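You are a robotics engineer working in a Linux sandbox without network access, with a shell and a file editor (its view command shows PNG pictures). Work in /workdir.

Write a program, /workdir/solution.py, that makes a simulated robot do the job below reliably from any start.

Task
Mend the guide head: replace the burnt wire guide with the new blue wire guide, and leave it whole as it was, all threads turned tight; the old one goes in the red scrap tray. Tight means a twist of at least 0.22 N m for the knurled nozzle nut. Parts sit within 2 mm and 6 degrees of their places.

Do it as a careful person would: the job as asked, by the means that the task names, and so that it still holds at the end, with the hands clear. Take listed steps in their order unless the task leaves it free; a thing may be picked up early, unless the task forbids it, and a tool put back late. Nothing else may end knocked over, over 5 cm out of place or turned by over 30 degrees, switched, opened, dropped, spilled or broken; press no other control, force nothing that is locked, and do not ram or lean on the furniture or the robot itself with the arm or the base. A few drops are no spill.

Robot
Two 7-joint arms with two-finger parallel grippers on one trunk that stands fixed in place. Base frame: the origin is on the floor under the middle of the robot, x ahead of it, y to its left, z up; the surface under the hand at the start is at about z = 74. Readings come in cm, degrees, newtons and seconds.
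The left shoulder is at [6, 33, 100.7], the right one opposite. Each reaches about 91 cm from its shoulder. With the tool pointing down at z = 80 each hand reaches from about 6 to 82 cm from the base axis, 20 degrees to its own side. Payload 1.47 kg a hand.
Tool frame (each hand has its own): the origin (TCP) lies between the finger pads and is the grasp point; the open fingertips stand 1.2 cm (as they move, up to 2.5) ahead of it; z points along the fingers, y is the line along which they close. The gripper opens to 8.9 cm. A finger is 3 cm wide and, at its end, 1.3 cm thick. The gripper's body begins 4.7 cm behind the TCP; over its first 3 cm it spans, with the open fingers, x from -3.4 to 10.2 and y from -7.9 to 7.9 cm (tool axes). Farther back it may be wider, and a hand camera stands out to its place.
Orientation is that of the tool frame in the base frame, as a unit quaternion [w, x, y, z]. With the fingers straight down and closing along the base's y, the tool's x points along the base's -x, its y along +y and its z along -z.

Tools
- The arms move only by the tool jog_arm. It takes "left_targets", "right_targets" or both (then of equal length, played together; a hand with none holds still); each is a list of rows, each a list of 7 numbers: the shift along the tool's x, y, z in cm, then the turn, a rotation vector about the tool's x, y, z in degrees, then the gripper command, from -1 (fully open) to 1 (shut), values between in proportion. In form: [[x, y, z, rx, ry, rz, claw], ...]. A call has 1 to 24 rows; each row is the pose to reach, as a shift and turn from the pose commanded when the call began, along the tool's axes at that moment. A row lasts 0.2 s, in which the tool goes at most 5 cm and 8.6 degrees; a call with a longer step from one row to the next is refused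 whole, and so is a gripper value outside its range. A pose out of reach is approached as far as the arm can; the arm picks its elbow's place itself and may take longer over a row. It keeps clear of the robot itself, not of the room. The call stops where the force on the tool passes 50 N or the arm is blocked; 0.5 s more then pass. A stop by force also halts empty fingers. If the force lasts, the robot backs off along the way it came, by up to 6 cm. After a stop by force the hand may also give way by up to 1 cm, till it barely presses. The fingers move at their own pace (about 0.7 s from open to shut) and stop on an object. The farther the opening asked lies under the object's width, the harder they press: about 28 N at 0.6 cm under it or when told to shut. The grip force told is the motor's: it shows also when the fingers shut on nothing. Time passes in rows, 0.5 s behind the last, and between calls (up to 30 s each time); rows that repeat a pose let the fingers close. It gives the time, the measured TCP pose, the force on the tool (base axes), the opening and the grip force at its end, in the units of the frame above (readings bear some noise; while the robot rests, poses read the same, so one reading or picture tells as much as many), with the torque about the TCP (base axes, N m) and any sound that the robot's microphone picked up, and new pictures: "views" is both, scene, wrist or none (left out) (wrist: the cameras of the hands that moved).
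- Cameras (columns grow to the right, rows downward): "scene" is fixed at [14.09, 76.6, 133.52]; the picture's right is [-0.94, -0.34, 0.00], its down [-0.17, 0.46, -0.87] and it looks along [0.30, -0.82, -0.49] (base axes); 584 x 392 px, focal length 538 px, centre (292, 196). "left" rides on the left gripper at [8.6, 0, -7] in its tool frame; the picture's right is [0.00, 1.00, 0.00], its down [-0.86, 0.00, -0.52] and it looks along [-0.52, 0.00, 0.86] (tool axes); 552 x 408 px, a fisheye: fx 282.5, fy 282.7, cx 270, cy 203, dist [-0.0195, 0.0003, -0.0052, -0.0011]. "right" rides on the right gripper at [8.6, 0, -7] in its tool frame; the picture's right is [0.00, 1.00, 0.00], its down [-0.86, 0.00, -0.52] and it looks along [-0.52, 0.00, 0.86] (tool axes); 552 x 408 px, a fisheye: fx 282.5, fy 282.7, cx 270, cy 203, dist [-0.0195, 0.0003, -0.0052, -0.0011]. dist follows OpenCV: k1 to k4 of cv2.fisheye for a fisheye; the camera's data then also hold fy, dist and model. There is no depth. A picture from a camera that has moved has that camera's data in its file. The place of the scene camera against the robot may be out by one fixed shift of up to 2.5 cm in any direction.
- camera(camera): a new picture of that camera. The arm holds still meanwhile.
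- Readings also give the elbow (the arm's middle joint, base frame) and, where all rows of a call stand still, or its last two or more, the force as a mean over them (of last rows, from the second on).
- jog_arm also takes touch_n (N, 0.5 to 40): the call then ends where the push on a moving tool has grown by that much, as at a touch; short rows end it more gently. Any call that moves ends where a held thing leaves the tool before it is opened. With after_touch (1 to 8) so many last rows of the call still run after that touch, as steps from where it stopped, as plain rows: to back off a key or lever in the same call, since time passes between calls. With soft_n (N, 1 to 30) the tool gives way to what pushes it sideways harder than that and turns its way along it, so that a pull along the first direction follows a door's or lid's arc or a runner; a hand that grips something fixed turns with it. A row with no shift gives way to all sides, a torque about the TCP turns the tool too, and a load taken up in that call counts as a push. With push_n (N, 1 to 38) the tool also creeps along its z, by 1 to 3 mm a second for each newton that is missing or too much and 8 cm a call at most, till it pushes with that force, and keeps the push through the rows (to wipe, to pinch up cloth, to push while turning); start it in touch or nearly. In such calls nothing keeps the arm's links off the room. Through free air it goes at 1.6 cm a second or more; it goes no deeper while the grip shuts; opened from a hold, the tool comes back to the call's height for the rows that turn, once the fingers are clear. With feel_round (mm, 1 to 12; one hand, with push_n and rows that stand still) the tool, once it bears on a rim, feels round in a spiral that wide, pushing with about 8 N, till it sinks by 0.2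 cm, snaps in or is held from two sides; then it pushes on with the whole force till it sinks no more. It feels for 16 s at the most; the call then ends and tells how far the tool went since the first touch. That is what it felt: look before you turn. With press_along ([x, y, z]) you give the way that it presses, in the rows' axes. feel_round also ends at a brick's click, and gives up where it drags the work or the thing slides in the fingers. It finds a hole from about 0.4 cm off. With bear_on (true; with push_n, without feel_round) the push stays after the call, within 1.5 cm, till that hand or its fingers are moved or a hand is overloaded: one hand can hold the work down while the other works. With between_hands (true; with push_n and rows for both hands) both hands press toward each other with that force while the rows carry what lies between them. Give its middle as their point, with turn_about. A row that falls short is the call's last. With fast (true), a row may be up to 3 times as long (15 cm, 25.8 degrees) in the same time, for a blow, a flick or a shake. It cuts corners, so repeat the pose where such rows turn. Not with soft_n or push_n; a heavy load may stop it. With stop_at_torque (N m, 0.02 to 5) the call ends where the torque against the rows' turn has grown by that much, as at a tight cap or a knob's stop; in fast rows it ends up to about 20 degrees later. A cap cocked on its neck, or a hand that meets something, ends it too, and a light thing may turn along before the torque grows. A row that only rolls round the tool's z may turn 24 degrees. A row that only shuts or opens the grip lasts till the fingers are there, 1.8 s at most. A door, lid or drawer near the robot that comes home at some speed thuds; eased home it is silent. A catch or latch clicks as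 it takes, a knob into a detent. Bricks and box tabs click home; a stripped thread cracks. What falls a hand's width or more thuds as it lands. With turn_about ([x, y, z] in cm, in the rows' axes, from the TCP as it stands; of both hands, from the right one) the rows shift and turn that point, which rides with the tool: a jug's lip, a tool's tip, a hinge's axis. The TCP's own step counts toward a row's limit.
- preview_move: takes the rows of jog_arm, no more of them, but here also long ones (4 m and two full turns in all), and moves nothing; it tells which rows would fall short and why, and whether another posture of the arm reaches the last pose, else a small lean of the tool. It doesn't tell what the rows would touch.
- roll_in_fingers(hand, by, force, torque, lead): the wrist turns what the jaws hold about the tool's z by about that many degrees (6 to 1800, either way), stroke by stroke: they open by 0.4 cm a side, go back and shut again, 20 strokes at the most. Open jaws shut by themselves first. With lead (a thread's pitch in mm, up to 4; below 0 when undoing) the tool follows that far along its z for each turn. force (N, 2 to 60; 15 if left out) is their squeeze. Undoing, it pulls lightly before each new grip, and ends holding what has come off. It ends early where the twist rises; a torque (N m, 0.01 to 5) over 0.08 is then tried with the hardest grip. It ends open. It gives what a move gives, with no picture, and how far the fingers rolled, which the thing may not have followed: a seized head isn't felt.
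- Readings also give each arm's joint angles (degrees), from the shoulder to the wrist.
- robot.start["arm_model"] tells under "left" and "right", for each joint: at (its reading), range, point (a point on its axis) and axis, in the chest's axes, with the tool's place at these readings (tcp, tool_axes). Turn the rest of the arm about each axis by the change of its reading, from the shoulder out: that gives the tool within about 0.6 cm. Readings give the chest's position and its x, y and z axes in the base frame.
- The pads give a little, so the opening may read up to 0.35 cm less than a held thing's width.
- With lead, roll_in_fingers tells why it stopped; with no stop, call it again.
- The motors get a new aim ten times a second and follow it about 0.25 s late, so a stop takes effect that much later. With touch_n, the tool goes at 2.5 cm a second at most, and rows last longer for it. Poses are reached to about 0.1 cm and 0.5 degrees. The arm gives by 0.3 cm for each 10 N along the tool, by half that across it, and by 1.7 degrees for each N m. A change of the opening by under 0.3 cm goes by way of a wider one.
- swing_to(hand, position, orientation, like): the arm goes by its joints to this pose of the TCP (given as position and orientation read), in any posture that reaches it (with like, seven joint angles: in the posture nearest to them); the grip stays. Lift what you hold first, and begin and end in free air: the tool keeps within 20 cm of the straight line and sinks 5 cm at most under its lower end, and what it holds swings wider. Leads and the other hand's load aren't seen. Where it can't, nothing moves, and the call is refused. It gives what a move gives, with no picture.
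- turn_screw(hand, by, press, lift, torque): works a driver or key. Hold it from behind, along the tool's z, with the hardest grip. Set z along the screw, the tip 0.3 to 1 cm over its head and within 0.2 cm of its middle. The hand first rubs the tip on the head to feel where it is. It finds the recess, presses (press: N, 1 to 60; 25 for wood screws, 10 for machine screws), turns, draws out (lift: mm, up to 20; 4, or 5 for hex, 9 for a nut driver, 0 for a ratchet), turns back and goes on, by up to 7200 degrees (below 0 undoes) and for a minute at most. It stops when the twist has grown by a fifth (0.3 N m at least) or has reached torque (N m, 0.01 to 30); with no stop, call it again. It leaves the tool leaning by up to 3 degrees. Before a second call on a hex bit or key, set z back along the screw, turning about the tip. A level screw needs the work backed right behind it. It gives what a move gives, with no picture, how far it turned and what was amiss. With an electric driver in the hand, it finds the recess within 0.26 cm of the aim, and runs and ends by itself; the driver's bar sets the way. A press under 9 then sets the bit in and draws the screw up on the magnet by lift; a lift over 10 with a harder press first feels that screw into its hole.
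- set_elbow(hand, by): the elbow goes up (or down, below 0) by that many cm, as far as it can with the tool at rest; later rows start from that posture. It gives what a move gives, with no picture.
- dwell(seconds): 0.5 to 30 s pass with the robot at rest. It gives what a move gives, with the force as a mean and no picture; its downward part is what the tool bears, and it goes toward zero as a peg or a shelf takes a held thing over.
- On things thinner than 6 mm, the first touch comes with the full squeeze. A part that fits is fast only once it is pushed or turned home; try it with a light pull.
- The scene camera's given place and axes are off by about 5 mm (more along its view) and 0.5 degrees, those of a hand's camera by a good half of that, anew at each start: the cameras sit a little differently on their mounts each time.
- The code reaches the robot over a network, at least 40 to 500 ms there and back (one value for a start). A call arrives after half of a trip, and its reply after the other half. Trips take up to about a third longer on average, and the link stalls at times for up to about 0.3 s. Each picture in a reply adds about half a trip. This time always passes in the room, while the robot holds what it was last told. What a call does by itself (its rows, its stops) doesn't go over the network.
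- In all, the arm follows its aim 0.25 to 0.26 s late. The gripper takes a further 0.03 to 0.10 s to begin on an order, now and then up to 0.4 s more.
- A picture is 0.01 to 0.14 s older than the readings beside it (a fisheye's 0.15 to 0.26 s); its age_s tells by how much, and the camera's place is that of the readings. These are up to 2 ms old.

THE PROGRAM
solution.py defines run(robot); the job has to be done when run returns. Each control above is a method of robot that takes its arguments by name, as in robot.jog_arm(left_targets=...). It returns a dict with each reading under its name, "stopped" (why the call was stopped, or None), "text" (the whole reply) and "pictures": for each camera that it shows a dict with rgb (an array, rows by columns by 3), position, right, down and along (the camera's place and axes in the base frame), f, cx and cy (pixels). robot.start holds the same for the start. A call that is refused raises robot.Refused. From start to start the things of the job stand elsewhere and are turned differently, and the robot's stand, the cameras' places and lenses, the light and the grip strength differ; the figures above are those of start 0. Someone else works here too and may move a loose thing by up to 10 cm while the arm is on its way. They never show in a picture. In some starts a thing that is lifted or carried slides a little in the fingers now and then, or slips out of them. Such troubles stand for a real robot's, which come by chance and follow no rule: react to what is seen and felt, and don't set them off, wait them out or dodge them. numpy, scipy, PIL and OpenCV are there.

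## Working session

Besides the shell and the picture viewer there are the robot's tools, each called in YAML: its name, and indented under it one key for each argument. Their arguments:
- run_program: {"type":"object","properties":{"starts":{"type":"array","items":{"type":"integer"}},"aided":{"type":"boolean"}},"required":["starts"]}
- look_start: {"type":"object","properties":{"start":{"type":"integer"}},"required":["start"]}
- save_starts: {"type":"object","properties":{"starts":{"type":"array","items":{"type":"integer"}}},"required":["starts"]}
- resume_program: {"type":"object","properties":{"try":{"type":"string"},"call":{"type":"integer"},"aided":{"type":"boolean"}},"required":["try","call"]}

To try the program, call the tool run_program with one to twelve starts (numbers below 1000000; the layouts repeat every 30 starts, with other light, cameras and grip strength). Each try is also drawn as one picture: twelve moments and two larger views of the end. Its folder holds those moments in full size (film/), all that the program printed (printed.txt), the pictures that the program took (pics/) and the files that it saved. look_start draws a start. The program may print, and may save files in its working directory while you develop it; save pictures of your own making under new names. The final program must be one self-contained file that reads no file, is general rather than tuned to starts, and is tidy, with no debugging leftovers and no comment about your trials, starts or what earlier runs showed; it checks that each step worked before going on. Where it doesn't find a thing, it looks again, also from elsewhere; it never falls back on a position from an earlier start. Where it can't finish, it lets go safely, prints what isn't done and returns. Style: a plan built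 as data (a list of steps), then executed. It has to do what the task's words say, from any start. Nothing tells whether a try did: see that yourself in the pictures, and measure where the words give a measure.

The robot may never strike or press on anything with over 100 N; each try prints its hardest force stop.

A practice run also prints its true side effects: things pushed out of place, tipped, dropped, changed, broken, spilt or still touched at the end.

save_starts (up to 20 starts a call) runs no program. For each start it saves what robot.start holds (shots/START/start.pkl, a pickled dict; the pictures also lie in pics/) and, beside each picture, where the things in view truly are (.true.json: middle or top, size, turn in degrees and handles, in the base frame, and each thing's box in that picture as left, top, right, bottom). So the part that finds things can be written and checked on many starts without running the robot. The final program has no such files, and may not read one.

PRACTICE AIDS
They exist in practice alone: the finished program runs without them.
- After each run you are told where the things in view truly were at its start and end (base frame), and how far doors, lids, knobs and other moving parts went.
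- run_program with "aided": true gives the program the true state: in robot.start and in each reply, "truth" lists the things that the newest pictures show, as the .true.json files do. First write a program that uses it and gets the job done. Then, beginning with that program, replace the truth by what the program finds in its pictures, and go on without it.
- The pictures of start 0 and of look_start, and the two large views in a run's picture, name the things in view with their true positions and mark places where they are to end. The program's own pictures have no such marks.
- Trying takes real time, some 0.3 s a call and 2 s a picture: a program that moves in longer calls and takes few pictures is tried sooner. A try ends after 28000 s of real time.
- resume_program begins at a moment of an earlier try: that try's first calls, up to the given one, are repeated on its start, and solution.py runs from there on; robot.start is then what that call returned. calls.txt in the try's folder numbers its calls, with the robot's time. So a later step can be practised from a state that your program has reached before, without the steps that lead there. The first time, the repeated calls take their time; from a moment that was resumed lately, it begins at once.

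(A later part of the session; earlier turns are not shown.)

```bash
cd /workdir; cat src/1_data.py src/2_vision.py
```

```text
"""Replaces the burnt wire guide of the guide head with the new blue one.

Lengths are in cm and angles in degrees. A part's pose is the middle of its foot and the
direction of its axis, both in the base frame.
"""
from collections import Counter
from contextlib import suppress
from dataclasses import dataclass
from functools import cached_property, lru_cache
from itertools import chain, islice, product

import cv2
import numpy as np
from scipy import ndimage
from scipy.optimize import least_squares
from scipy.spatial.transform import Rotation

UP = np.array([0.0, 0.0, 1.0])
LEVEL = np.eye(3)[:2]

# Colours as (mean, spread) of log brightness against the board, log red/green, log blue/green.
COLOURS = {
    "board": ((0.0, -0.15, 0.12), (0.45, 0.06, 0.06)),
    "bench": ((0.05, -0.12, -0.13), (0.45, 0.06, 0.06)),
    "red": ((-0.7, 1.0, 0.0), (0.7, 0.3, 0.2)),
    "black": ((-1.2, -0.03, 0.07), (0.45, 0.12, 0.1)),
    "white": ((0.3, 0.0, -0.03), (0.4, 0.05, 0.05)),
    "brass": ((0.1, 0.16, -0.6), (0.7, 0.12, 0.22)),
    "steel": ((0.1, -0.03, 0.02), (0.6, 0.08, 0.08)),
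    "blue": ((-0.35, -0.35, 0.55), (0.5, 0.18, 0.15)),
    "burnt": ((-0.85, 0.3, -0.2), (0.45, 0.16, 0.12)),
}


@dataclass(eq=False)
class Part:
    """A turned part.

    `outline` runs from the foot outward and up, as (radius, height, colour of the next face).
    Standing, the part is gripped where it is `width` wide, with the fingertips `grip_height`
    over its foot. In the head its foot is `seat_height` over the board, and on the way there it
    has to be on the axis from `entry_depth` above.
    """
    name: str
    outline: tuple
    colour: str
    width: float
    grip_height: float
    seat_height: float
    entry_depth: float

    @property
    def height(self):
        return max(z for _, z, _ in self.outline)

    @property
    def radius(self):
        return max(r for r, _, _ in self.outline)

    @property
    def tipping_angle(self):
        return np.degrees(np.arctan2(self.outline[1][0], self.height / 2))

    @cached_property
    def section(self):
        """The solid's half section as a mask in steps of 0.02 cm, with an empty border."""
        mask = np.zeros((160, 130), np.uint8)
        corners = np.array([(r / 0.02, z / 0.02 + 2) for r, z, _ in self.outline])
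        cv2.fillPoly(mask, [corners.round().astype(np.int32)], 1)
        return cv2.erode(mask, np.ones((5, 5), np.uint8)) > 0


def guide_outline(body, band):
    return ((0, 0, body), (0.68, 0, body), (0.68, 1.4, body), (1.0, 1.4, body), (1.0, 1.7, body),
            (0.66, 1.7, body), (0.66, 2.06, band), (0.66, 2.8, body), (0.4, 2.9, band),
            (0, 2.9, None))


NUT = Part("nozzle nut",
           ((1.87, 0, "black"), (2.2, 0, "black"), (2.2, 2.46, "black"), (1.26, 2.46, "black"),
            (1.26, 2.3, "black"), (1.87, 2.3, "black")),
           "black", width=4.5, grip_height=0.35, seat_height=7.0, entry_depth=2.2)
NOZZLE = Part("jet nozzle",
              ((0.75, 0, "white"), (1.6, 0, "white"), (1.6, 0.28, "white"), (1.2, 0.28, "white"),
               (1.2, 1.7, "white"), (0.55, 2.8, "white"), (0.27, 2.8, None), (0.27, 1.0, None)),
              "white", width=2.4, grip_height=0.5, seat_height=8.9, entry_depth=0.4)
RING = Part("retaining ring",
            ((1.05, 0, "brass"), (1.6, 0, "brass"), (1.6, 1.1, "brass"), (0.7, 1.1, None),
             (0.7, 0.35, "brass"), (1.05, 0.35, None)),
            "brass", width=3.2, grip_height=0.2, seat_height=7.8, entry_depth=1.5)
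OLD_GUIDE = Part("burnt wire guide", guide_outline("burnt", "burnt"),
                 "burnt", width=1.3, grip_height=1.9, seat_height=6.4, entry_depth=1.4)
NEW_GUIDE = Part("blue wire guide", guide_outline("steel", "blue"),
                 "blue", width=1.3, grip_height=1.9, seat_height=6.4, entry_depth=1.4)

# Round marks of the head: place from the middle of its foot, and (radius, shade) outward.
SCREW = ((0.2, 0.0), (0.46, 1.0), (0.68, 0.1))
HOLE = ((0.27, 0.0), (0.5, 1.0))
HEAD_MARKS = (
    [(np.array([3.8 * a, 5.31 * b, 1.44]), SCREW) for a in (-1, 1) for b in (-1, 1)]
    + [(np.array([2.1 * a, 2.6 * b, 6.21]), HOLE) for a in (-1, 1) for b in (-1, 1)])
ORIFICE = (np.array([0.0, 0.0, 11.7]), ((0.3, 0.0), (0.52, 1.0)))
# Blocks that make up the head: half width, half length, height.
HEAD_BLOCKS = ((5.0, 6.5, 1.3), (3.6, 4.1, 2.1), (1.1, 6.1, 5.0), (3.0, 3.5, 6.2), (1.5, 1.5, 7.8))

PLAN = [
    ("survey",),
    ("locate", NEW_GUIDE),
    ("unscrew", NUT),
    ("set_aside", NUT),
    ("set_aside", NOZZLE),
    ("set_aside", RING),
    ("scrap", OLD_GUIDE),
    ("fit", NEW_GUIDE),
    ("fit", RING),
    ("fit", NOZZLE),
    ("fit", NUT),
    ("tighten", NUT),
]


class Trouble(Exception):
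    """A step went wrong. It is tried again, or the plan goes back to the step `redo`."""

    def __init__(self, reason, redo=None):
        super().__init__(reason)
        self.redo = redo


class OutOfReach(Trouble):
    """The working arm cannot do a step; the other arm takes over."""


def unit(vector):
    return vector / np.linalg.norm(vector, axis=-1, keepdims=True)


def turn_z(angle):
    cos, sin = np.cos(np.radians(angle)), np.sin(np.radians(angle))
    return np.array([[cos, -sin, 0], [sin, cos, 0], [0, 0, 1]])


def angle_between(a, b):
    return np.degrees(np.arccos(np.clip(a @ b, -1, 1)))


@dataclass
class Pose:
    foot: np.ndarray
    axis: np.ndarray

    def at(self, height):
        return self.foot + height * self.axis

    @property
    def tilt(self):
        return angle_between(self.axis, UP)


def read_pixels(image, pixels):
    return cv2.remap(image, np.ascontiguousarray(pixels, np.float32), None, cv2.INTER_LINEAR)


class View:
    """A hand camera's picture, placed by the tool's position and the camera's mount."""

    def __init__(self, picture, tcp, mount, board_colour=None):
        self.picture = picture
        self.tcp = tcp
        self.board_colour = board_colour
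        self.rgb = np.asarray(picture["rgb"], np.float32)
        self.given_axes = np.array([picture[key] for key in ("right", "down", "along")])
        self.fields = {}
        self.place(mount)

    def place(self, mount):
        """`mount` is the shift from the TCP and the turn of the camera, in its own axes."""
        self.origin = self.tcp + mount[:3] @ self.given_axes
        self.axes = Rotation.from_rotvec(mount[3:], degrees=True).as_matrix() @ self.given_axes

    def project(self, points):
        lens = self.picture
        local = (points - self.origin) @ self.axes.T
        off_axis = np.hypot(local[..., 0], local[..., 1]) + 1e-9
        angle = np.arctan2(off_axis, local[..., 2])
        bent = angle * np.polyval([*lens["dist"][::-1], 1.0], np.minimum(angle, 1.3) ** 2)
        scale = (bent / off_axis)[..., None] * (lens["f"], lens["fy"])
        return local[..., :2] * scale + (lens["cx"], lens["cy"])

    def sample(self, image, points):
        """The values of `image` where a rows x columns array of points shows; 0 outside it."""
        return read_pixels(image, self.project(points))

    @cached_property
    def logs(self):
        red, green, blue = np.log(cv2.GaussianBlur(self.rgb, (0, 0), 0.7) + 4).transpose(2, 0, 1)
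        return np.dstack([green, red - green, blue - green])

    def balance(self):
        """Takes the board's colour from this picture, by way of the green bench round it."""
        logs = self.logs[self.logs[..., 0] > 3.6]
        green = logs[logs[:, 1] + logs[:, 2] < -0.14]
        guess = np.median(green, axis=0) - COLOURS["bench"][0] + COLOURS["board"][0]
        blue = logs[np.linalg.norm((logs - guess)[:, 1:], axis=1) < 0.08]
        self.board_colour = np.median(blue, axis=0) if len(blue) > 2000 else guess
        return self.board_colour

    def likeness(self, colour):
        """How well each pixel fits one of COLOURS, from 0 to 1."""
        if colour not in self.fields:
            mean, spread = COLOURS[colour]
            balanced = self.logs - self.board_colour + COLOURS["board"][0]
            distance = (((balanced - mean) / spread) ** 2).sum(axis=2)
            self.fields[colour] = (1 / (1 + (distance / 4) ** 2)).astype(np.float32)
        return self.fields[colour]

    @cached_property
    def ground_likeness(self):
        return np.max([self.likeness(colour) for colour in ("board", "bench", "red")], axis=0)

    def edges(self, blur):
        """Edges as a field of doubled-angle vectors whose length tends to 1 at strong ones."""
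        if blur not in self.fields:
            smooth = cv2.GaussianBlur(self.rgb, (0, 0), 0.7)
            level = cv2.GaussianBlur(self.rgb.mean(axis=2), (0, 0), 4) + 25
            dy, dx = np.gradient(smooth, axis=(0, 1)) / level[..., None]
            xx, xy, yy = (dx * dx).mean(axis=2), (dx * dy).mean(axis=2), (dy * dy).mean(axis=2)
            strength = xx + yy + 1e-9
            crest = np.maximum(cv2.dilate(strength, np.ones((3, 3), np.uint8)), strength)
            field = np.dstack([xx - yy, 2 * xy]) / (crest + 0.03 ** 2)[..., None]
            if blur:
                field = cv2.GaussianBlur(field, (0, 0), blur) * np.sqrt(1 + blur ** 2)
            self.fields[blur] = field
        return self.fields[blur]


def level_grid(centre, half, step):
    """Points of a level square round `centre`: x along the columns, y along the rows."""
    ticks = np.arange(-round(half / step), round(half / step) + 1) * step
    x, y = np.meshgrid(ticks, ticks)
    return centre + np.dstack([x, y, np.zeros_like(x)])


def match_mark(view, centre, shades, reach, step):
    """Correlation of a round mark with the picture over a level square round `centre`."""
    margin = round(shades[-1][0] / step) * step
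    radius = np.linalg.norm(level_grid(np.zeros(3), margin, step), axis=2)
    pattern = np.full(radius.shape, shades[-1][1])
    for edge, shade in shades[-2::-1]:
        pattern += (shade - pattern) * (0.5 + 0.5 * np.tanh((edge - radius) / 0.06))
    inside = radius <= shades[-1][0]
    pattern = np.where(inside, pattern - pattern[inside].mean(), 0)
    image = view.sample(view.rgb.mean(axis=2), level_grid(centre, reach + margin, step))

    def slide(values, kernel):
        return cv2.matchTemplate(values, kernel.astype(np.float32), cv2.TM_CCORR)

    variance = slide(image ** 2, inside) / inside.sum() - (slide(image, inside) / inside.sum()) ** 2
    noise = 4.0 ** 2
    return slide(image, pattern) / np.sqrt((variance + noise) * inside.sum() * (pattern ** 2).sum())


def find_mark(view, centre, shades, reach):
    """The pixel of a round mark near `centre`, or None."""
    step = 0.03
    reach = round(reach / step) * step
    scores = match_mark(view, centre, shades, reach, step)
    if scores.max() < 0.62:
        return None
    peak = np.maximum(scores - scores.max() + 0.05, 0)
    grid = level_grid(centre, reach, step)
    return view.project((grid * peak[..., None]).sum(axis=(0, 1)) / peak.sum())


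@dataclass
class Head:
    foot: np.ndarray
    yaw: float

    def point(self, place):
        return self.foot + turn_z(self.yaw) @ place

    def seat(self, part):
        return Pose(self.foot + part.seat_height * UP, UP)


def spot_head(view, centre, reach):
    """The best fit of the head's pattern of marks near `centre`, with its score."""
    step, margin = 0.1, 7.0
    maps = {shades: cv2.dilate(match_mark(view, centre + place[2] * UP, shades, reach + margin, step),
                               np.ones((5, 5), np.uint8)).clip(0.2, 1) ** 2
            for place, shades in (HEAD_MARKS[0], HEAD_MARKS[-1])}
    grid = level_grid(centre, reach, step)
    size, best = len(grid), (0.0, None)
    for yaw in range(-90, 90, 2):
        total = 0
        for place, shades in HEAD_MARKS:
            column, row = (((turn_z(yaw) @ place)[:2] + margin) / step).round().astype(int)
            total = total + maps[shades][row:row + size, column:column + size] / len(HEAD_MARKS)
        if total.max() > best[0]:
            best = (total.max(), Head(grid[np.unravel_index(total.argmax(), total.shape)], yaw))
    return best


def adjust_head(head, views, mount, marks, calibrate):
    """Fits the head, and with `calibrate` its height and the mount too, to the marks in views.

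    Returns the head, the mount and the number of marks that agree with them.
    """
    start = np.r_[head.foot[:2], head.yaw, head.foot[2], mount]
    free = len(start) if calibrate else 3
    doubt = np.array([5, 5, 20, 1, 1, 1, 1, 1, 1, 1])[:free]

    def unpack(values):
        values = np.r_[values, start[free:]]
        for view in views:
            view.place(values[4:])
        return Head(values[[0, 1, 3]], values[2]), values[4:]

    def errors(values):
        trial, _ = unpack(values)
        misses = [view.project(trial.point(place)) - pixel for view, place, pixel in sightings]
        return np.r_[np.ravel(misses), (values - start[:free]) / doubt]

    values = start[:free]
    for reach in (1.0, 0.5, 0.3) if calibrate else (0.6, 0.3):
        head, _ = unpack(values)
        sightings = [(view, place, find_mark(view, head.point(place), shades, reach))
                     for view in views for place, shades in marks]
        sightings = [sighting for sighting in sightings if sighting[2] is not None]
        values = least_squares(errors, values, loss="cauchy", f_scale=2 * reach).x
    misses = np.linalg.norm(errors(values)[:-free].reshape(-1, 2), axis=1)
    return (*unpack(values), int((misses < 1.2).sum()))


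def visible_shape(part, pose, eye):
    """What `eye` sees of a part, from its middle: edge points, their tangents, coloured points."""
    away = eye - pose.foot
    eye_z = away @ pose.axis
    front = unit(away - eye_z * pose.axis + 1e-6)
    frame = np.array([front, np.cross(pose.axis, front), pose.axis])
    eye = frame @ away

    def round_axis(radius, height, angles):
        return np.stack(np.broadcast_arrays(radius * np.cos(angles), radius * np.sin(angles), height), -1)

    def circle(radius, spacing):
        return np.linspace(0, 2 * np.pi, round(2 * np.pi * radius / spacing), endpoint=False)

    def seen(points):
        ray = points + np.arange(0.08, 4.5, 0.08)[:, None, None] * unit(eye - points)
        row = (ray[..., 2] / 0.02 + 2.5).astype(int).clip(0, part.section.shape[0] - 1)
        column = (np.hypot(ray[..., 0], ray[..., 1]) / 0.02 + 0.5).astype(int)
        return ~part.section[row, column.clip(0, part.section.shape[1] - 1)].any(axis=0)

    edges, tangents, spots, colours = [], [], [], []
    for (r0, z0, colour), (r1, z1, _) in zip(part.outline, part.outline[1:] + part.outline[:1]):
        angles = circle(r0, 0.3)
        edges.append(round_axis(r0, z0, angles))
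        tangents.append(round_axis(1.0, 0.0, angles + np.pi / 2))
        length = np.hypot(r1 - r0, z1 - z0)
        shares = (np.arange(round(length / 0.3)) + 0.5) / max(round(length / 0.3), 1)
        graze = (r0 + (r1 - r0) * (eye_z - z0) / (z1 - z0)) / eye[0] if z1 > z0 else 2
        for angle in (np.arccos(graze), -np.arccos(graze)) if abs(graze) < 1 else ():
            edges.append(round_axis(r0 + (r1 - r0) * shares, z0 + (z1 - z0) * shares, angle))
            tangents.append(round_axis((r1 - r0) / length + 0 * shares, (z1 - z0) / length, angle))
        for share in shares[::2] + (0.5 * shares[0] if len(shares) > 1 else 0) if colour else ():
            radius = r0 + (r1 - r0) * share
            spots.append(round_axis(radius, z0 + (z1 - z0) * share, circle(radius, 0.5)))
            colours += [colour] * len(spots[-1])
    edges, tangents, spots = np.vstack(edges), np.vstack(tangents), np.vstack(spots)
    edge_seen, spot_seen, middle = seen(edges), seen(spots), part.height / 2 * UP
    return ((edges[edge_seen] - middle) @ frame, tangents[edge_seen] @ frame,
            (spots[spot_seen] - middle) @ frame, np.array(colours)[spot_seen])


def loop_round(points, toward):
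    """Points spread evenly just outside the outline that `points` have when seen along `toward`."""
    across = unit(np.cross(toward, (0.48, 0.64, 0.6)))
    angles = np.radians(np.arange(0, 361, 15))[:, None]
    directions = np.cos(angles) * across + np.sin(angles) * np.cross(toward, across)
    loop = points[(points @ directions.T).argmax(axis=0)] + 0.25 * directions
    way = np.r_[0, np.linalg.norm(np.diff(loop, axis=0), axis=1).cumsum()]
    return np.transpose([np.interp(np.linspace(0, way[-1], 36), way, values) for values in loop.T])


def rate(part, pose, view, shifts, turns, blur):
    """Rates poses shifted and turned from `pose` in two ways.

    First by how well the part's edges and colours show, then by how it stands out from what is round it.
    """
    edges, tangents, spots, colours = visible_shape(part, pose, view.origin)
    middle = pose.at(part.height / 2)
    along = unit(view.project(middle + edges + 0.02 * tangents) - view.project(middle + edges))
    wanted = np.c_[along[:, 1] ** 2 - along[:, 0] ** 2, -2 * along[:, 0] * along[:, 1]]

    def pixels(points):
        turned = points if turns is None else points @ turns.as_matrix().transpose(0, 2, 1)
        return view.project(middle + shifts[:, None] + turned)

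    def mean(image, places):
        return read_pixels(image, places).mean(axis=1) if places.size else 0

    inside, outside = pixels(spots), pixels(loop_round(edges, unit(view.origin - middle)))
    edge = (read_pixels(view.edges(blur), pixels(edges)) * wanted).sum(axis=2).mean(axis=1)
    shown = {colour: mean(view.likeness(colour), inside[:, colours == colour]) for colour in set(colours)}
    elsewhere = np.hstack([inside[:, colours != part.colour], outside])
    by_colour = shown.get(part.colour, 0) - mean(view.likeness(part.colour), elsewhere)
    by_ground = mean(view.ground_likeness, outside) - mean(view.ground_likeness, inside)
    colour = np.minimum(np.mean(list(shown.values()), axis=0), 0.8)
    return edge * (0.2 + colour), 0.3 * by_colour + 0.2 * by_ground


def score(part, pose, views, shifts=np.zeros((1, 3)), turns=None, blur=0, contrast=1):
    """The mean over `views` of both ratings; `contrast` is the weight of the second."""
    ratings = np.mean([rate(part, pose, view, shifts, turns, blur) for view in views], axis=0)
    return ratings[0] + contrast * ratings[1]


def best_shift(part, pose, views, directions, reach, step, **options):
    """The best pose on a lattice spanned by `directions` round `pose`, with its score."""
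    ticks = np.arange(-round(reach / step), round(reach / step) + 1) * step
    lattice = np.stack(np.meshgrid(*[ticks] * len(directions)), -1).reshape(-1, len(directions))
    shifts = lattice @ np.array(directions)
    scores = score(part, pose, views, shifts, **options)
    return scores.max(), Pose(pose.foot + shifts[scores.argmax()], pose.axis)


def slide_fit(part, pose, views, directions, reach):
    """Fits a part that can only have moved along `directions`, by at most `reach`."""
    _, pose = best_shift(part, pose, views, directions, reach, 0.1, blur=1, contrast=0.5)
    _, pose = best_shift(part, pose, views, directions, 0.15, 0.015, contrast=0)
    return score(part, pose, views)[0], pose


def polish(part, pose, views, rounds):
    """Improves place and axis by random trials; `rounds` holds (spread, blur) for each round."""
    random = np.random.default_rng(0)
    for spread, blur in rounds:
        trials = random.normal(size=(150, 6)) * spread
        trials[0] = 0
        turns = Rotation.from_rotvec(40 * trials[:, 3:], degrees=True)
        scores = score(part, pose, views, trials[:, :3], turns, blur)
        best = trials[np.argsort(scores)[-4:]].mean(axis=0)
        axis = Rotation.from_rotvec(40 * best[3:], degrees=True).apply(pose.axis)
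        pose = Pose(pose.at(part.height / 2) + best[:3] - part.height / 2 * axis, axis)
    return score(part, pose, views)[0], pose


def all_axes(spacing):
    axes = [UP, -UP]
    for tilt in np.radians(np.arange(1, 7) * 180 / 7):
        for turn in np.linspace(0, 2 * np.pi, round(360 * np.sin(tilt) / spacing), endpoint=False):
            axes.append(np.array([np.sin(tilt) * np.cos(turn), np.sin(tilt) * np.sin(turn), np.cos(tilt)]))
    return axes


def free_fit(part, middle, views, spacing, keep):
    """Fits a part that lies anyhow with its middle near `middle`; gives the score and the pose."""
    poses = [Pose(middle - part.height / 2 * axis, axis) for axis in all_axes(spacing)]
    rough = [best_shift(part, pose, views, np.eye(3), 0.9, 0.3, blur=2) for pose in poses]
    chosen = rough[:2] + sorted(rough[2:], key=lambda fit: -fit[0])[:keep]
    rounds = [(0.2, 2), (0.15, 1), (0.1, 1), (0.07, 1), (0.05, 0)]
    _, pose = max((polish(part, pose, views, rounds) for _, pose in chosen), key=lambda fit: fit[0])
    return polish(part, pose, views, [(0.06, 0), (0.04, 0), (0.03, 0), (0.02, 0)])
```

```bash
cd /workdir; cat src/3_arm.py src/4_map.py
```

```text
FULL_OPENING = 8.9
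THREAD_PITCH = 0.15
UPPER_ARM, FOREARM = 29.8, 36.5
LONGEST_STRETCH = 64.5


def fingertip_reach(opening):
    """How far the fingertips stand ahead of the TCP."""
    return np.interp(opening, (0, 2, 3.2, 4.4, 5.5, 7, 8.9), (2.45, 2.52, 2.48, 2.36, 2.2, 1.87, 1.2))


def heading(yaw):
    return turn_z(yaw)[:, 0]


@dataclass
class Stance:
    """A tool pose with the fingers closing level.

    The camera looks toward `yaw`; a positive `pitch` swings the fingers that way and the camera down.
    """
    position: np.ndarray
    yaw: float
    pitch: float = 0.0

    @cached_property
    def axes(self):
        cos, sin = np.cos(np.radians(self.pitch)), np.sin(np.radians(self.pitch))
        return turn_z(self.yaw) @ np.array([[-cos, 0, sin], [0, 1, 0], [-sin, 0, -cos]])

    @property
    def wrist(self):
        return self.position - 24.7 * self.axes[:, 2]

    def shifted(self, shift):
        return Stance(self.position + shift, self.yaw, self.pitch)

    def at_height(self, z):
        return self.shifted((z - self.position[2]) * UP)

    def toward(self, other, share):
        return Stance(self.position + share * (other.position - self.position),
                      self.yaw + share * (other.yaw - self.yaw),
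                      self.pitch + share * (other.pitch - self.pitch))


class Arm:
    """One arm with its gripper and camera."""

    def __init__(self, robot, side):
        self.robot = robot
        self.side = side
        self.sign = 1 if side == "left" else -1
        self.shoulder = np.array([6.0, 33.0 * self.sign, 100.7])
        self.reading = robot.start
        self.opening = FULL_OPENING
        self.held_width = None
        self.first_view = View(robot.start["pictures"][side], self.position, np.zeros(6))
        offset = self.first_view.picture["position"] - self.position
        self.mount = np.r_[self.first_view.given_axes @ offset, 0, 0, 0]
        self.first_view.place(self.mount)
        self.board_colour = self.first_view.balance()

    def read(self, name):
        return np.array(self.reading[f"{self.side}_{name}"], float)

    @property
    def position(self):
        return self.read("position")

    @property
    def axes(self):
        return Rotation.from_quat(np.roll(self.read("orientation"), -1)).as_matrix()

    @property
    def stance(self):
        """The measured pose, with the yaw counted through the wrist's own turn."""
        _, across, along = self.axes.T
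        yaw = np.degrees(np.arctan2(-across[0], across[1]))
        pitch = np.degrees(np.arctan2(along @ heading(yaw), -along[2]))
        by_wrist = self.yaw_for(self.position, self.read("joint angles")[-1] + 180)
        return Stance(self.position, yaw + 360 * round((by_wrist - yaw) / 360), pitch)

    def yaw_for(self, position, twist):
        """The yaw at which the wrist is `twist` degrees into its range of one full turn."""
        x, y, _ = position - self.shoulder
        return np.degrees(np.arctan2(y, x)) + self.sign * twist

    def twist(self, stance):
        return self.sign * (stance.yaw - self.yaw_for(stance.position, 0)) % 360

    def over(self, position, twist=50, pitch=0.0):
        return Stance(position, self.yaw_for(position, twist), pitch)

    def span(self, stance):
        """The way from the shoulder to the wrist's middle, which lies beside the tool's z."""
        along, span = stance.axes[:, 2], stance.wrist - self.shoulder
        return span - 7.6 * unit(span - (span @ along) * along)

    def stretch(self, stance):
        return np.linalg.norm(self.span(stance))

    def bend(self, stance):
        """How far the tool hangs down from the forearm's line; near 0 the wrist flips over."""
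        span, stretch, along = self.span(stance), self.stretch(stance), stance.axes[:, 2]
        droop = np.arccos((FOREARM ** 2 + stretch ** 2 - UPPER_ARM ** 2) / (2 * FOREARM * stretch))
        outward = np.arctan2(along @ unit(span * (1, 1, 0)), -along[2])
        return np.degrees(np.arccos(-span[2] / stretch) - droop - outward)

    def reaches(self, stance):
        """Whether the hand can come down to a stance from above, clear of the robot's body."""
        stretches = [self.stretch(stance.shifted(lift * UP)) for lift in (0, 6)]
        return (min(stretches) > 18 and max(stretches) < LONGEST_STRETCH and self.bend(stance) > 10
                and stance.wrist[0] > 15 and 25 < self.twist(stance) < 325)

    def share_in_reach(self, points):
        distances = np.linalg.norm((points - self.shoulder)[:, :2], axis=1)
        return np.mean((distances > 28) & (distances < 70))

    def within_reach(self, stance):
        """The stance, drawn toward the shoulder as far as needed."""
        inward = unit((self.shoulder - stance.position) * (1, 1, 0))
        for _ in range(6):
            stance = stance.shifted(max(self.stretch(stance) - LONGEST_STRETCH, 0) * inward)
        return stance

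    def jog(self, rows, views="none", **options):
        """Plays rows of shift and turn; tells whether the hand met something."""
        claw = 1 - 2 * self.opening / FULL_OPENING
        targets = {f"{self.side}_targets": [[*map(float, row), float(claw)] for row in rows]}
        self.reading = self.robot.jog_arm(**targets, views=views, **options)
        stop = self.reading["stopped"] or ""
        lost = "left the tool" in stop
        if self.held_width and (lost or self.read("width") < self.held_width - 0.3):
            self.reading = self.robot.dwell(seconds=2)
            self.held_width = float(self.read("width")) if self.read("width") > 0.5 else None
            raise Trouble(f"the part {'shifted in' if self.held_width else 'left'} the fingers")
        if lost:  # The late report of a loss that the opening has already shown.
            return self.jog(rows, views, **options)
        return bool(stop)

    def look(self):
        self.jog(np.zeros((1, 6)), views="wrist")
        return View(self.reading["pictures"][self.side], self.position, self.mount, self.board_colour)

    def set_opening(self, opening):
        self.held_width = None
        if opening != self.opening:
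            self.opening = min(opening, FULL_OPENING)
            self.jog(np.zeros((1, 6)))

    def grip(self, narrowest, widest):
        """Shuts the fingers and checks the width of what they hold."""
        before = self.opening
        self.set_opening(0)
        self.jog(np.zeros((2, 6)))
        if not narrowest - 0.35 < self.read("width") < widest + 0.25:
            self.set_opening(before)
            raise Trouble("the fingers did not close on the part")
        self.held_width = float(self.read("width"))

    def unwound(self, stance):
        """The same pose with its yaw inside the wrist's range."""
        return Stance(stance.position, self.yaw_for(stance.position, self.twist(stance)), stance.pitch)

    def rows_to(self, goal, step):
        """The first rows of the straight way to `goal`, and whether they are all of it."""
        start, axes, goal = self.stance, self.axes, self.unwound(goal)
        error = Rotation.from_matrix(start.axes.T @ axes).as_rotvec()
        turn = np.hypot(goal.yaw - start.yaw, goal.pitch - start.pitch) + np.degrees(np.linalg.norm(error))
        count = int(max(np.linalg.norm(goal.position - start.position) / step, turn / 8)) + 1
        rows = []
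        for share in np.arange(1, min(count, 22) + 1) / count:
            stance = self.within_reach(start.toward(goal, share))
            turned = Rotation.from_matrix(axes.T @ stance.axes) * Rotation.from_rotvec(error * (1 - share))
            rows.append([*(stance.position - start.position) @ axes, *turned.as_rotvec(degrees=True)])
        return rows, count <= 22

    def feel_to(self, goal, step=0.15, force=4):
        """Moves slowly toward `goal`; tells whether something was touched on the way."""
        for _ in range(20):
            rows, complete = self.rows_to(goal, step)
            if self.jog(rows, touch_n=force):
                return True
            if complete:
                break
        return False

    def move(self, goal, tolerance=0.6):
        """Moves through free air and checks the arrival, unless `tolerance` is None."""
        for _ in range(6):
            rows, complete = self.rows_to(goal, 3.0)
            if self.jog(rows + rows[-1:]):
                raise Trouble("the arm met something on its way")
            if complete:
                break
        if tolerance is None:
            return
        for _ in range(4):
            if np.linalg.norm(self.position - goal.position) < tolerance:
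                break
            rows, _ = self.rows_to(goal, 1.0)
            self.jog(rows + rows[-1:])
        turned = Rotation.from_matrix(self.axes.T @ goal.axes).magnitude()
        if np.linalg.norm(self.position - goal.position) > 0.6 or np.degrees(turned) > 4:
            raise Trouble("the arm fell short of its goal")

    def roll(self, angle, step, lead=0.0, **options):
        """Turns the tool about its z, following a thread of pitch `lead`."""
        angles = np.linspace(0, angle, int(np.ceil(abs(angle) / step)) + 1)[1:]
        return self.jog([[0, 0, lead * turned / 360, 0, 0, turned] for turned in angles], **options)

    @property
    def contorted(self):
        """Whether the elbow has wandered far aside or the wrist has flipped over."""
        joints = self.read("joint angles")
        return abs(joints[2]) > 50 or abs(joints[4]) > 100 or joints[5] < 0

    def swing_elbow_up(self):
        """Swings to the posture with the elbow over the line from shoulder to wrist."""
        twist = np.clip(self.twist(self.stance), 45, 300)
        goal = self.within_reach(self.over(self.position, twist))
        orientation = np.roll(Rotation.from_matrix(goal.axes).as_quat(), 1)
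        joints = np.array([self.yaw_for(goal.position, 0), 0, 0, 100, 0, 80, twist - 180])
        with suppress(self.robot.Refused):
            self.reading = self.robot.swing_to(hand=self.side, position=goal.position.tolist(),
                                               orientation=orientation.tolist(), like=joints.tolist())

    def rest(self):
        self.move(self.over(np.array([28.0, 45.0 * self.sign, 110.0])), tolerance=None)


CELL = 0.25


def disc(radius):
    size = 2 * round(radius / CELL) + 1
    return cv2.getStructuringElement(cv2.MORPH_ELLIPSE, (size, size))


def distance_from(mask):
    return ndimage.distance_transform_edt(~mask) * CELL


def largest_patch(mask):
    labels, count = ndimage.label(mask)
    return labels == 1 + np.bincount(labels.ravel())[1:].argmax() if count else mask


def rectangle(centre, yaw, half_x, half_y):
    corners = np.array([(-1, -1, 0), (1, -1, 0), (1, 1, 0), (-1, 1, 0)]) * (half_x, half_y, 0)
    return centre + corners @ turn_z(yaw).T


def enclose(points):
    """Middle, size and yaw of the smallest rectangle round level points."""
    middle, size, yaw = cv2.minAreaRect(points[:, :2].astype(np.float32))
    return np.r_[middle, points[0, 2]], np.array(size), yaw


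def surface_points(part, pose):
    """Points round all the rims of a part."""
    first = unit(np.cross(pose.axis, (0.48, 0.64, 0.6)))
    angles = np.radians(np.arange(0, 360, 10))[:, None]
    ring = np.cos(angles) * first + np.sin(angles) * np.cross(pose.axis, first)
    return np.vstack([pose.at(z) + r * ring for r, z, _ in part.outline])


def board_points(view, centre):
    """Where the view shows the blue board, as points at the height of `centre`."""
    grid = level_grid(centre, 60, 0.5)
    blue = view.sample(view.likeness("board"), grid) > 0.5
    return grid[largest_patch(ndimage.binary_opening(blue, iterations=4))]


def find_tray(views, centre):
    """The red tray's middle and the yaw of its long side, or None."""
    grid, found = level_grid(centre, 45, CELL), []
    for view in views:
        redness = view.likeness("red") - view.likeness("burnt")
        red = [view.sample(redness, grid + z * UP) > 0.25 for z in (0, 2.4)]
        patch = largest_patch(ndimage.binary_closing(red[0], iterations=2)
                              & ndimage.binary_closing(red[1], iterations=2))
        if patch.sum() * CELL ** 2 > 40:
            middle, size, yaw = enclose(grid[patch])
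            misfit = abs(max(size) - 9.8) + abs(min(size) - 7.8)
            found.append((misfit, middle, yaw + 90 * (size[0] < size[1])))
    misfit, *tray = min(found, key=lambda entry: entry[0], default=(np.inf,))
    return tray if misfit < 2.5 else None


def shows_tray(view, tray):
    """Whether the view shows red, and no bare ground, where the tray should be."""
    middle, yaw = tray
    floor = middle + (level_grid(np.zeros(3), 1, 0.05) * (4.4, 3.4, 0)) @ turn_z(yaw).T
    red, board, bench = (np.mean([view.sample(view.likeness(colour), floor + z * UP) > 0.5 for z in (0, 2)])
                         for colour in ("red", "board", "bench"))
    return red > 0.3 and board + bench < 0.03


class Ground:
    """The board, the bench and the unnamed things on them, as heights on a grid round the head."""

    def __init__(self, views, head, tray, poses):
        self.grid = level_grid(head.foot, 45, CELL)
        self.z = head.foot[2]
        blue, green = (np.any([view.sample(view.likeness(colour), grid) > 0.5 for view in views], axis=0)
                       for colour, grid in (("board", self.grid), ("bench", self.grid - UP)))
        middle, size, yaw = enclose(self.grid[largest_patch(ndimage.binary_opening(blue, iterations=4))])
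        self.board = self.footprint(rectangle(middle, yaw, *size / 2))
        self.level = np.where(self.board, self.z, self.z - 1).astype(np.float32)
        *plate, thickness = HEAD_BLOCKS[0]
        under_head = self.footprint(rectangle(head.foot, head.yaw, *plate))
        self.solid = cv2.erode(self.level + thickness * under_head, disc(1))
        known = distance_from(under_head) < 1.3
        # Things on the board are low; off it they may rise steeply, as the standing leaflet does.
        rise = 1.9 + 2.5 * (distance_from(self.board) - 3).clip(0, 10)
        if tray:
            rim = rectangle(*tray, 5.6, 4.6)
            known |= self.footprint(rim)
            for view in views:
                rise[self.shadow(np.vstack([rim, rim + 2.6 * UP]), view.origin)] = 1.9
        for part, pose in poses.items():
            points = surface_points(part, pose)
            known |= np.all([self.shadow(points, view.origin) for view in views], axis=0)
        self.taken = ndimage.binary_opening(~(blue | green | known), iterations=2)
        self.heights = np.where(self.taken, self.z + rise, self.level).astype(np.float32)

    def cells(self, points):
        """Row and column of each point."""
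        index = ((points - self.grid[0, 0]) / CELL).round().astype(int).clip(0, len(self.grid) - 1)
        return index[..., 1], index[..., 0]

    def buries(self, points):
        """Whether the points reach well into the bench, the board or the head's foot."""
        return (points[:, 2] - self.solid[self.cells(points)]).min() < -0.5

    def footprint(self, points):
        mask = np.zeros(self.grid.shape[:2], np.uint8)
        cv2.fillConvexPoly(mask, cv2.convexHull(np.c_[self.cells(points)[::-1]].astype(np.int32)), 1)
        return mask > 0

    def shadow(self, points, eye):
        """The cells that `points` hide from `eye`, with a margin."""
        cast = eye + (points - eye) * ((eye[2] - self.z) / (eye[2] - points[:, 2:]))
        return cv2.dilate(self.footprint(cast).astype(np.uint8), disc(0.75)) > 0


def lattice(xs, ys, zs, step):
    ticks = [np.linspace(low, high, int(np.ceil((high - low) / step)) + 1) for low, high in (xs, ys, zs)]
    return np.stack(np.meshgrid(*ticks), -1).reshape(-1, 3)


@lru_cache(maxsize=None)
def hand_points(opening):
    """Points that fill the fingertips, and points that fill the rest of the hand, in the tool frame."""
    tip, inner = fingertip_reach(opening), opening / 2
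    tips = lattice((-1.5, 1.5), (inner, inner + 1.3), (tip - 2.5, tip), 0.5)
    links = lattice((-1.5, 1.5), (inner, inner + 3.2), (-4.7, tip - 2.5), 1.1)
    body = lattice((-3.4, 10.2), (-7.9, 7.9), (-7.7, -4.7), 1.5)
    back = lattice((-5.2, 11.0), (-7.9, 7.9), (-12.0, -8.0), 2.0)
    wrist = lattice((-5.5, 5.5), (-5.5, 5.5), (-28.0, -14.0), 2.8)
    return np.vstack([tips, tips * (1, -1, 1)]), np.vstack([links, links * (1, -1, 1), body, back, wrist])


class Obstacles:
    """The ground with the head, the tray and the given parts on it."""

    def __init__(self, ground, head, tray, poses):
        self.ground = ground
        self.heights = ground.heights.copy()
        self.grown = {}
        for half_x, half_y, height in HEAD_BLOCKS:
            self.add(ground.footprint(rectangle(head.foot, head.yaw, half_x, half_y)), ground.z + height)
        if tray:
            outer, inner = (ground.footprint(rectangle(*tray, 5 - wall, 4 - wall)) for wall in (0, 0.6))
            self.add(outer & ~inner, ground.z + (2.6 if ground.board[outer].all() else 3.3))
        for part, pose in poses.items():
            points = surface_points(part, pose)
            self.add(ground.footprint(points), points[:, 2].max())

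    def add(self, mask, height):
        self.heights[mask] = np.maximum(self.heights[mask], height)

    def gap(self, points, margin):
        """How far the points stay over everything within `margin` of them."""
        if margin not in self.grown:
            self.grown[margin] = cv2.dilate(self.heights, disc(margin))
        return (points[:, 2] - self.grown[margin][self.ground.cells(points)]).min()

    def hand_gap(self, stance, opening, margin):
        tips, rest = (stance.position + points @ stance.axes.T for points in hand_points(round(opening, 1)))
        return min(self.gap(tips, margin), self.gap(rest, margin + 0.5) - 0.3)

    def room(self, stance, opening):
        """The widest sideways margin that the hand has in a stance; 0 if it does not fit."""
        room = 0
        for margin in (0.25, 0.5, 1.0, 1.5):
            if self.hand_gap(stance, opening, margin) < 0:
                break
            room = margin
        return room

    def free_places(self, arm, head):
        """Level places with space round them, the handiest first."""
        ground = self.ground
        free = distance_from(self.heights > ground.level)
        from_edge = np.maximum(distance_from(ground.board), distance_from(~ground.board))
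        from_head = np.linalg.norm((ground.grid - head.foot)[..., :2], axis=2)
        from_shoulder = np.linalg.norm((ground.grid - arm.shoulder)[..., :2], axis=2)
        cost = (from_head + 4 * (6.5 - free).clip(0) + 3 * (4.5 - from_edge).clip(0) + 10 * ~ground.board
                + 3 * (from_shoulder - 63).clip(0) + 3 * (35 - from_shoulder).clip(0))
        cost[(free < 3.5) | (from_edge < 2.5) | (from_head < 11.5) | (from_shoulder > 68)] = np.inf
        while np.isfinite(cost).any():
            cell = np.unravel_index(cost.argmin(), cost.shape)
            yield np.r_[ground.grid[cell][:2], ground.level[cell]]
            cost[np.linalg.norm(ground.grid - ground.grid[cell], axis=2) < 4] = np.inf


def likely_places(part, views, obstacles, count):
    """The places in space where the views agree on a patch of the part's colour and size."""
    ground = obstacles.ground
    weight = np.where(distance_from(ground.board) < 8, 1, 0.6 * (distance_from(~ground.taken) < 2.5))
    weight[ground.grid[..., 0] < 18] = 0  # The robot's own stand.
    named = np.where(ground.taken, ground.z, obstacles.heights).astype(np.float32)
    highest = cv2.dilate(named, disc(2)) + 3.5
    lowest = cv2.erode(np.where(ground.taken, ground.level, obstacles.heights), disc(1))
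    levels, size = ground.z + np.arange(-0.4, 12.5, 0.7), min(part.width, 3) / 2 / CELL
    volume = []
    for z in levels:
        patches = []
        for view in views:
            colour = view.sample(view.likeness(part.colour), ground.grid + (z - ground.z) * UP)
            narrow, wide = (cv2.GaussianBlur(colour, (0, 0), share * size) for share in (0.6, 1.8))
            patches.append(np.sqrt((narrow - wide).clip(0)))
        volume.append(np.sort(patches, axis=0)[-3:].mean(axis=0) * weight * (lowest < z) * (z < highest))
    volume, places = np.array(volume), []
    while len(places) < count and volume.max() > 0.1:
        level, *cell = np.unravel_index(volume.argmax(), volume.shape)
        places.append(np.r_[ground.grid[tuple(cell)][:2], levels[level]])
        near = np.linalg.norm((ground.grid - places[-1])[..., :2], axis=2) < 0.8 + part.radius
        volume[max(level - 4, 0):level + 5, near] = 0
    return places


PITCH_LIMITS = (-62, 33)


@dataclass
class Grasp:
    """A way to take a part; `put_pitch` is the pitch at which to set it down again."""
    stance: Stance
    opening: float
    width: float
    put_pitch: float
    leaves_upright: bool
    cost: float


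def pinches(part, pose, yaw, pitch, lean):
    """Where the fingers can close on a part in one attitude, as (stance, width, weakness)."""
    stance = Stance(np.zeros(3), yaw, pitch)
    if lean is not None and abs(pitch + lean) <= 15:
        reach = fingertip_reach(part.width) - 0.3
        yield stance.shifted(pose.at(part.grip_height + 0.3) - reach * stance.axes[:, 2]), part.width, 0
        return
    points = surface_points(part, pose) @ stance.axes
    low, high = points[:, 1].min(), points[:, 1].max()
    contacts = np.array([points[abs(points[:, 1] - end) < 0.06].mean(axis=0) for end in (low, high)])
    play = 1.5 - abs(contacts[0, 0] - contacts[1, 0]) / 2
    for side in np.array([-1, -0.6, 0, 0.6, 1]) * (play - 0.35):
        for depth in (0.27, 0.5, 0.8):
            tcp = (contacts[:, 0].mean() + side, (low + high) / 2,
                   contacts[:, 2].max() + depth - fingertip_reach(high - low))
            yield stance.shifted(stance.axes @ tcp), high - low, 0.8 - min(depth, play - abs(side))


def square_attitudes(part, pose, first_yaw):
    """Attitudes with the fingers closing square to the part's axis, and how to set it down then.

    Each is (yaw, pitch, lean, put_pitch, leaves_upright, cost), where `lean` is the part's tilt
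    toward the yaw. A part that is upside down is turned onto its side first.
    """
    standing = min(pose.tilt, 180 - pose.tilt) < 7
    bearing = np.degrees(np.arctan2(pose.axis[1], pose.axis[0]))
    for yaw in first_yaw + np.arange(0, 360, 15) if standing else (bearing, bearing + 180):
        lean = np.degrees(np.arctan2(pose.axis @ heading(yaw), pose.axis[2]))
        for pitch in (*range(-60, 31, 5), *PITCH_LIMITS):
            wanted = pitch + lean
            upright = abs(wanted - np.clip(wanted, *PITCH_LIMITS)) < 0.35 * part.tipping_angle
            if not upright:
                wanted = wanted - np.copysign(90, lean) if abs(lean) > 130 else pitch
            put_pitch = np.clip(wanted, *PITCH_LIMITS)
            yield yaw, pitch, lean, put_pitch, upright, 20 * (not upright) + abs(wanted - put_pitch) / 5


def skew_attitudes(part, pose, first_yaw):
    """Attitudes that take no heed of the part's axis; they only get it out of a tight spot."""
    for yaw in first_yaw + np.arange(0, 360, 15):
        skew = abs(np.sin(2 * np.arcsin(pose.axis @ heading(yaw + 90))))
        for pitch in (0, -15, 15, -30, 30):
            yield yaw, pitch, None, pitch, False, 40 + 2 * skew


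def grasps(part, pose, arm, obstacles, attitudes=square_attitudes):
    """The ways to take a part however it lies, the best first: those that can stand it up lead."""
    found = []
    for yaw, pitch, lean, put_pitch, upright, cost in attitudes(part, pose, arm.yaw_for(pose.foot, 50)):
        cost += abs(pitch) / 20 + (pitch != 0)
        for stance, width, weakness in pinches(part, pose, yaw, pitch, lean):
            if not arm.reaches(stance) or obstacles.hand_gap(stance, width, 0) < -0.3:
                continue
            for slack in (1.6, 0.8):
                room = obstacles.room(stance, width + slack)
                if room:
                    total = cost + 3 * weakness + abs(arm.twist(stance) - 50) / 400 - 2 * min(room, slack)
                    found.append(Grasp(stance, width + slack, width, put_pitch, upright, total))
    return sorted(found, key=lambda grasp: grasp.cost)
```

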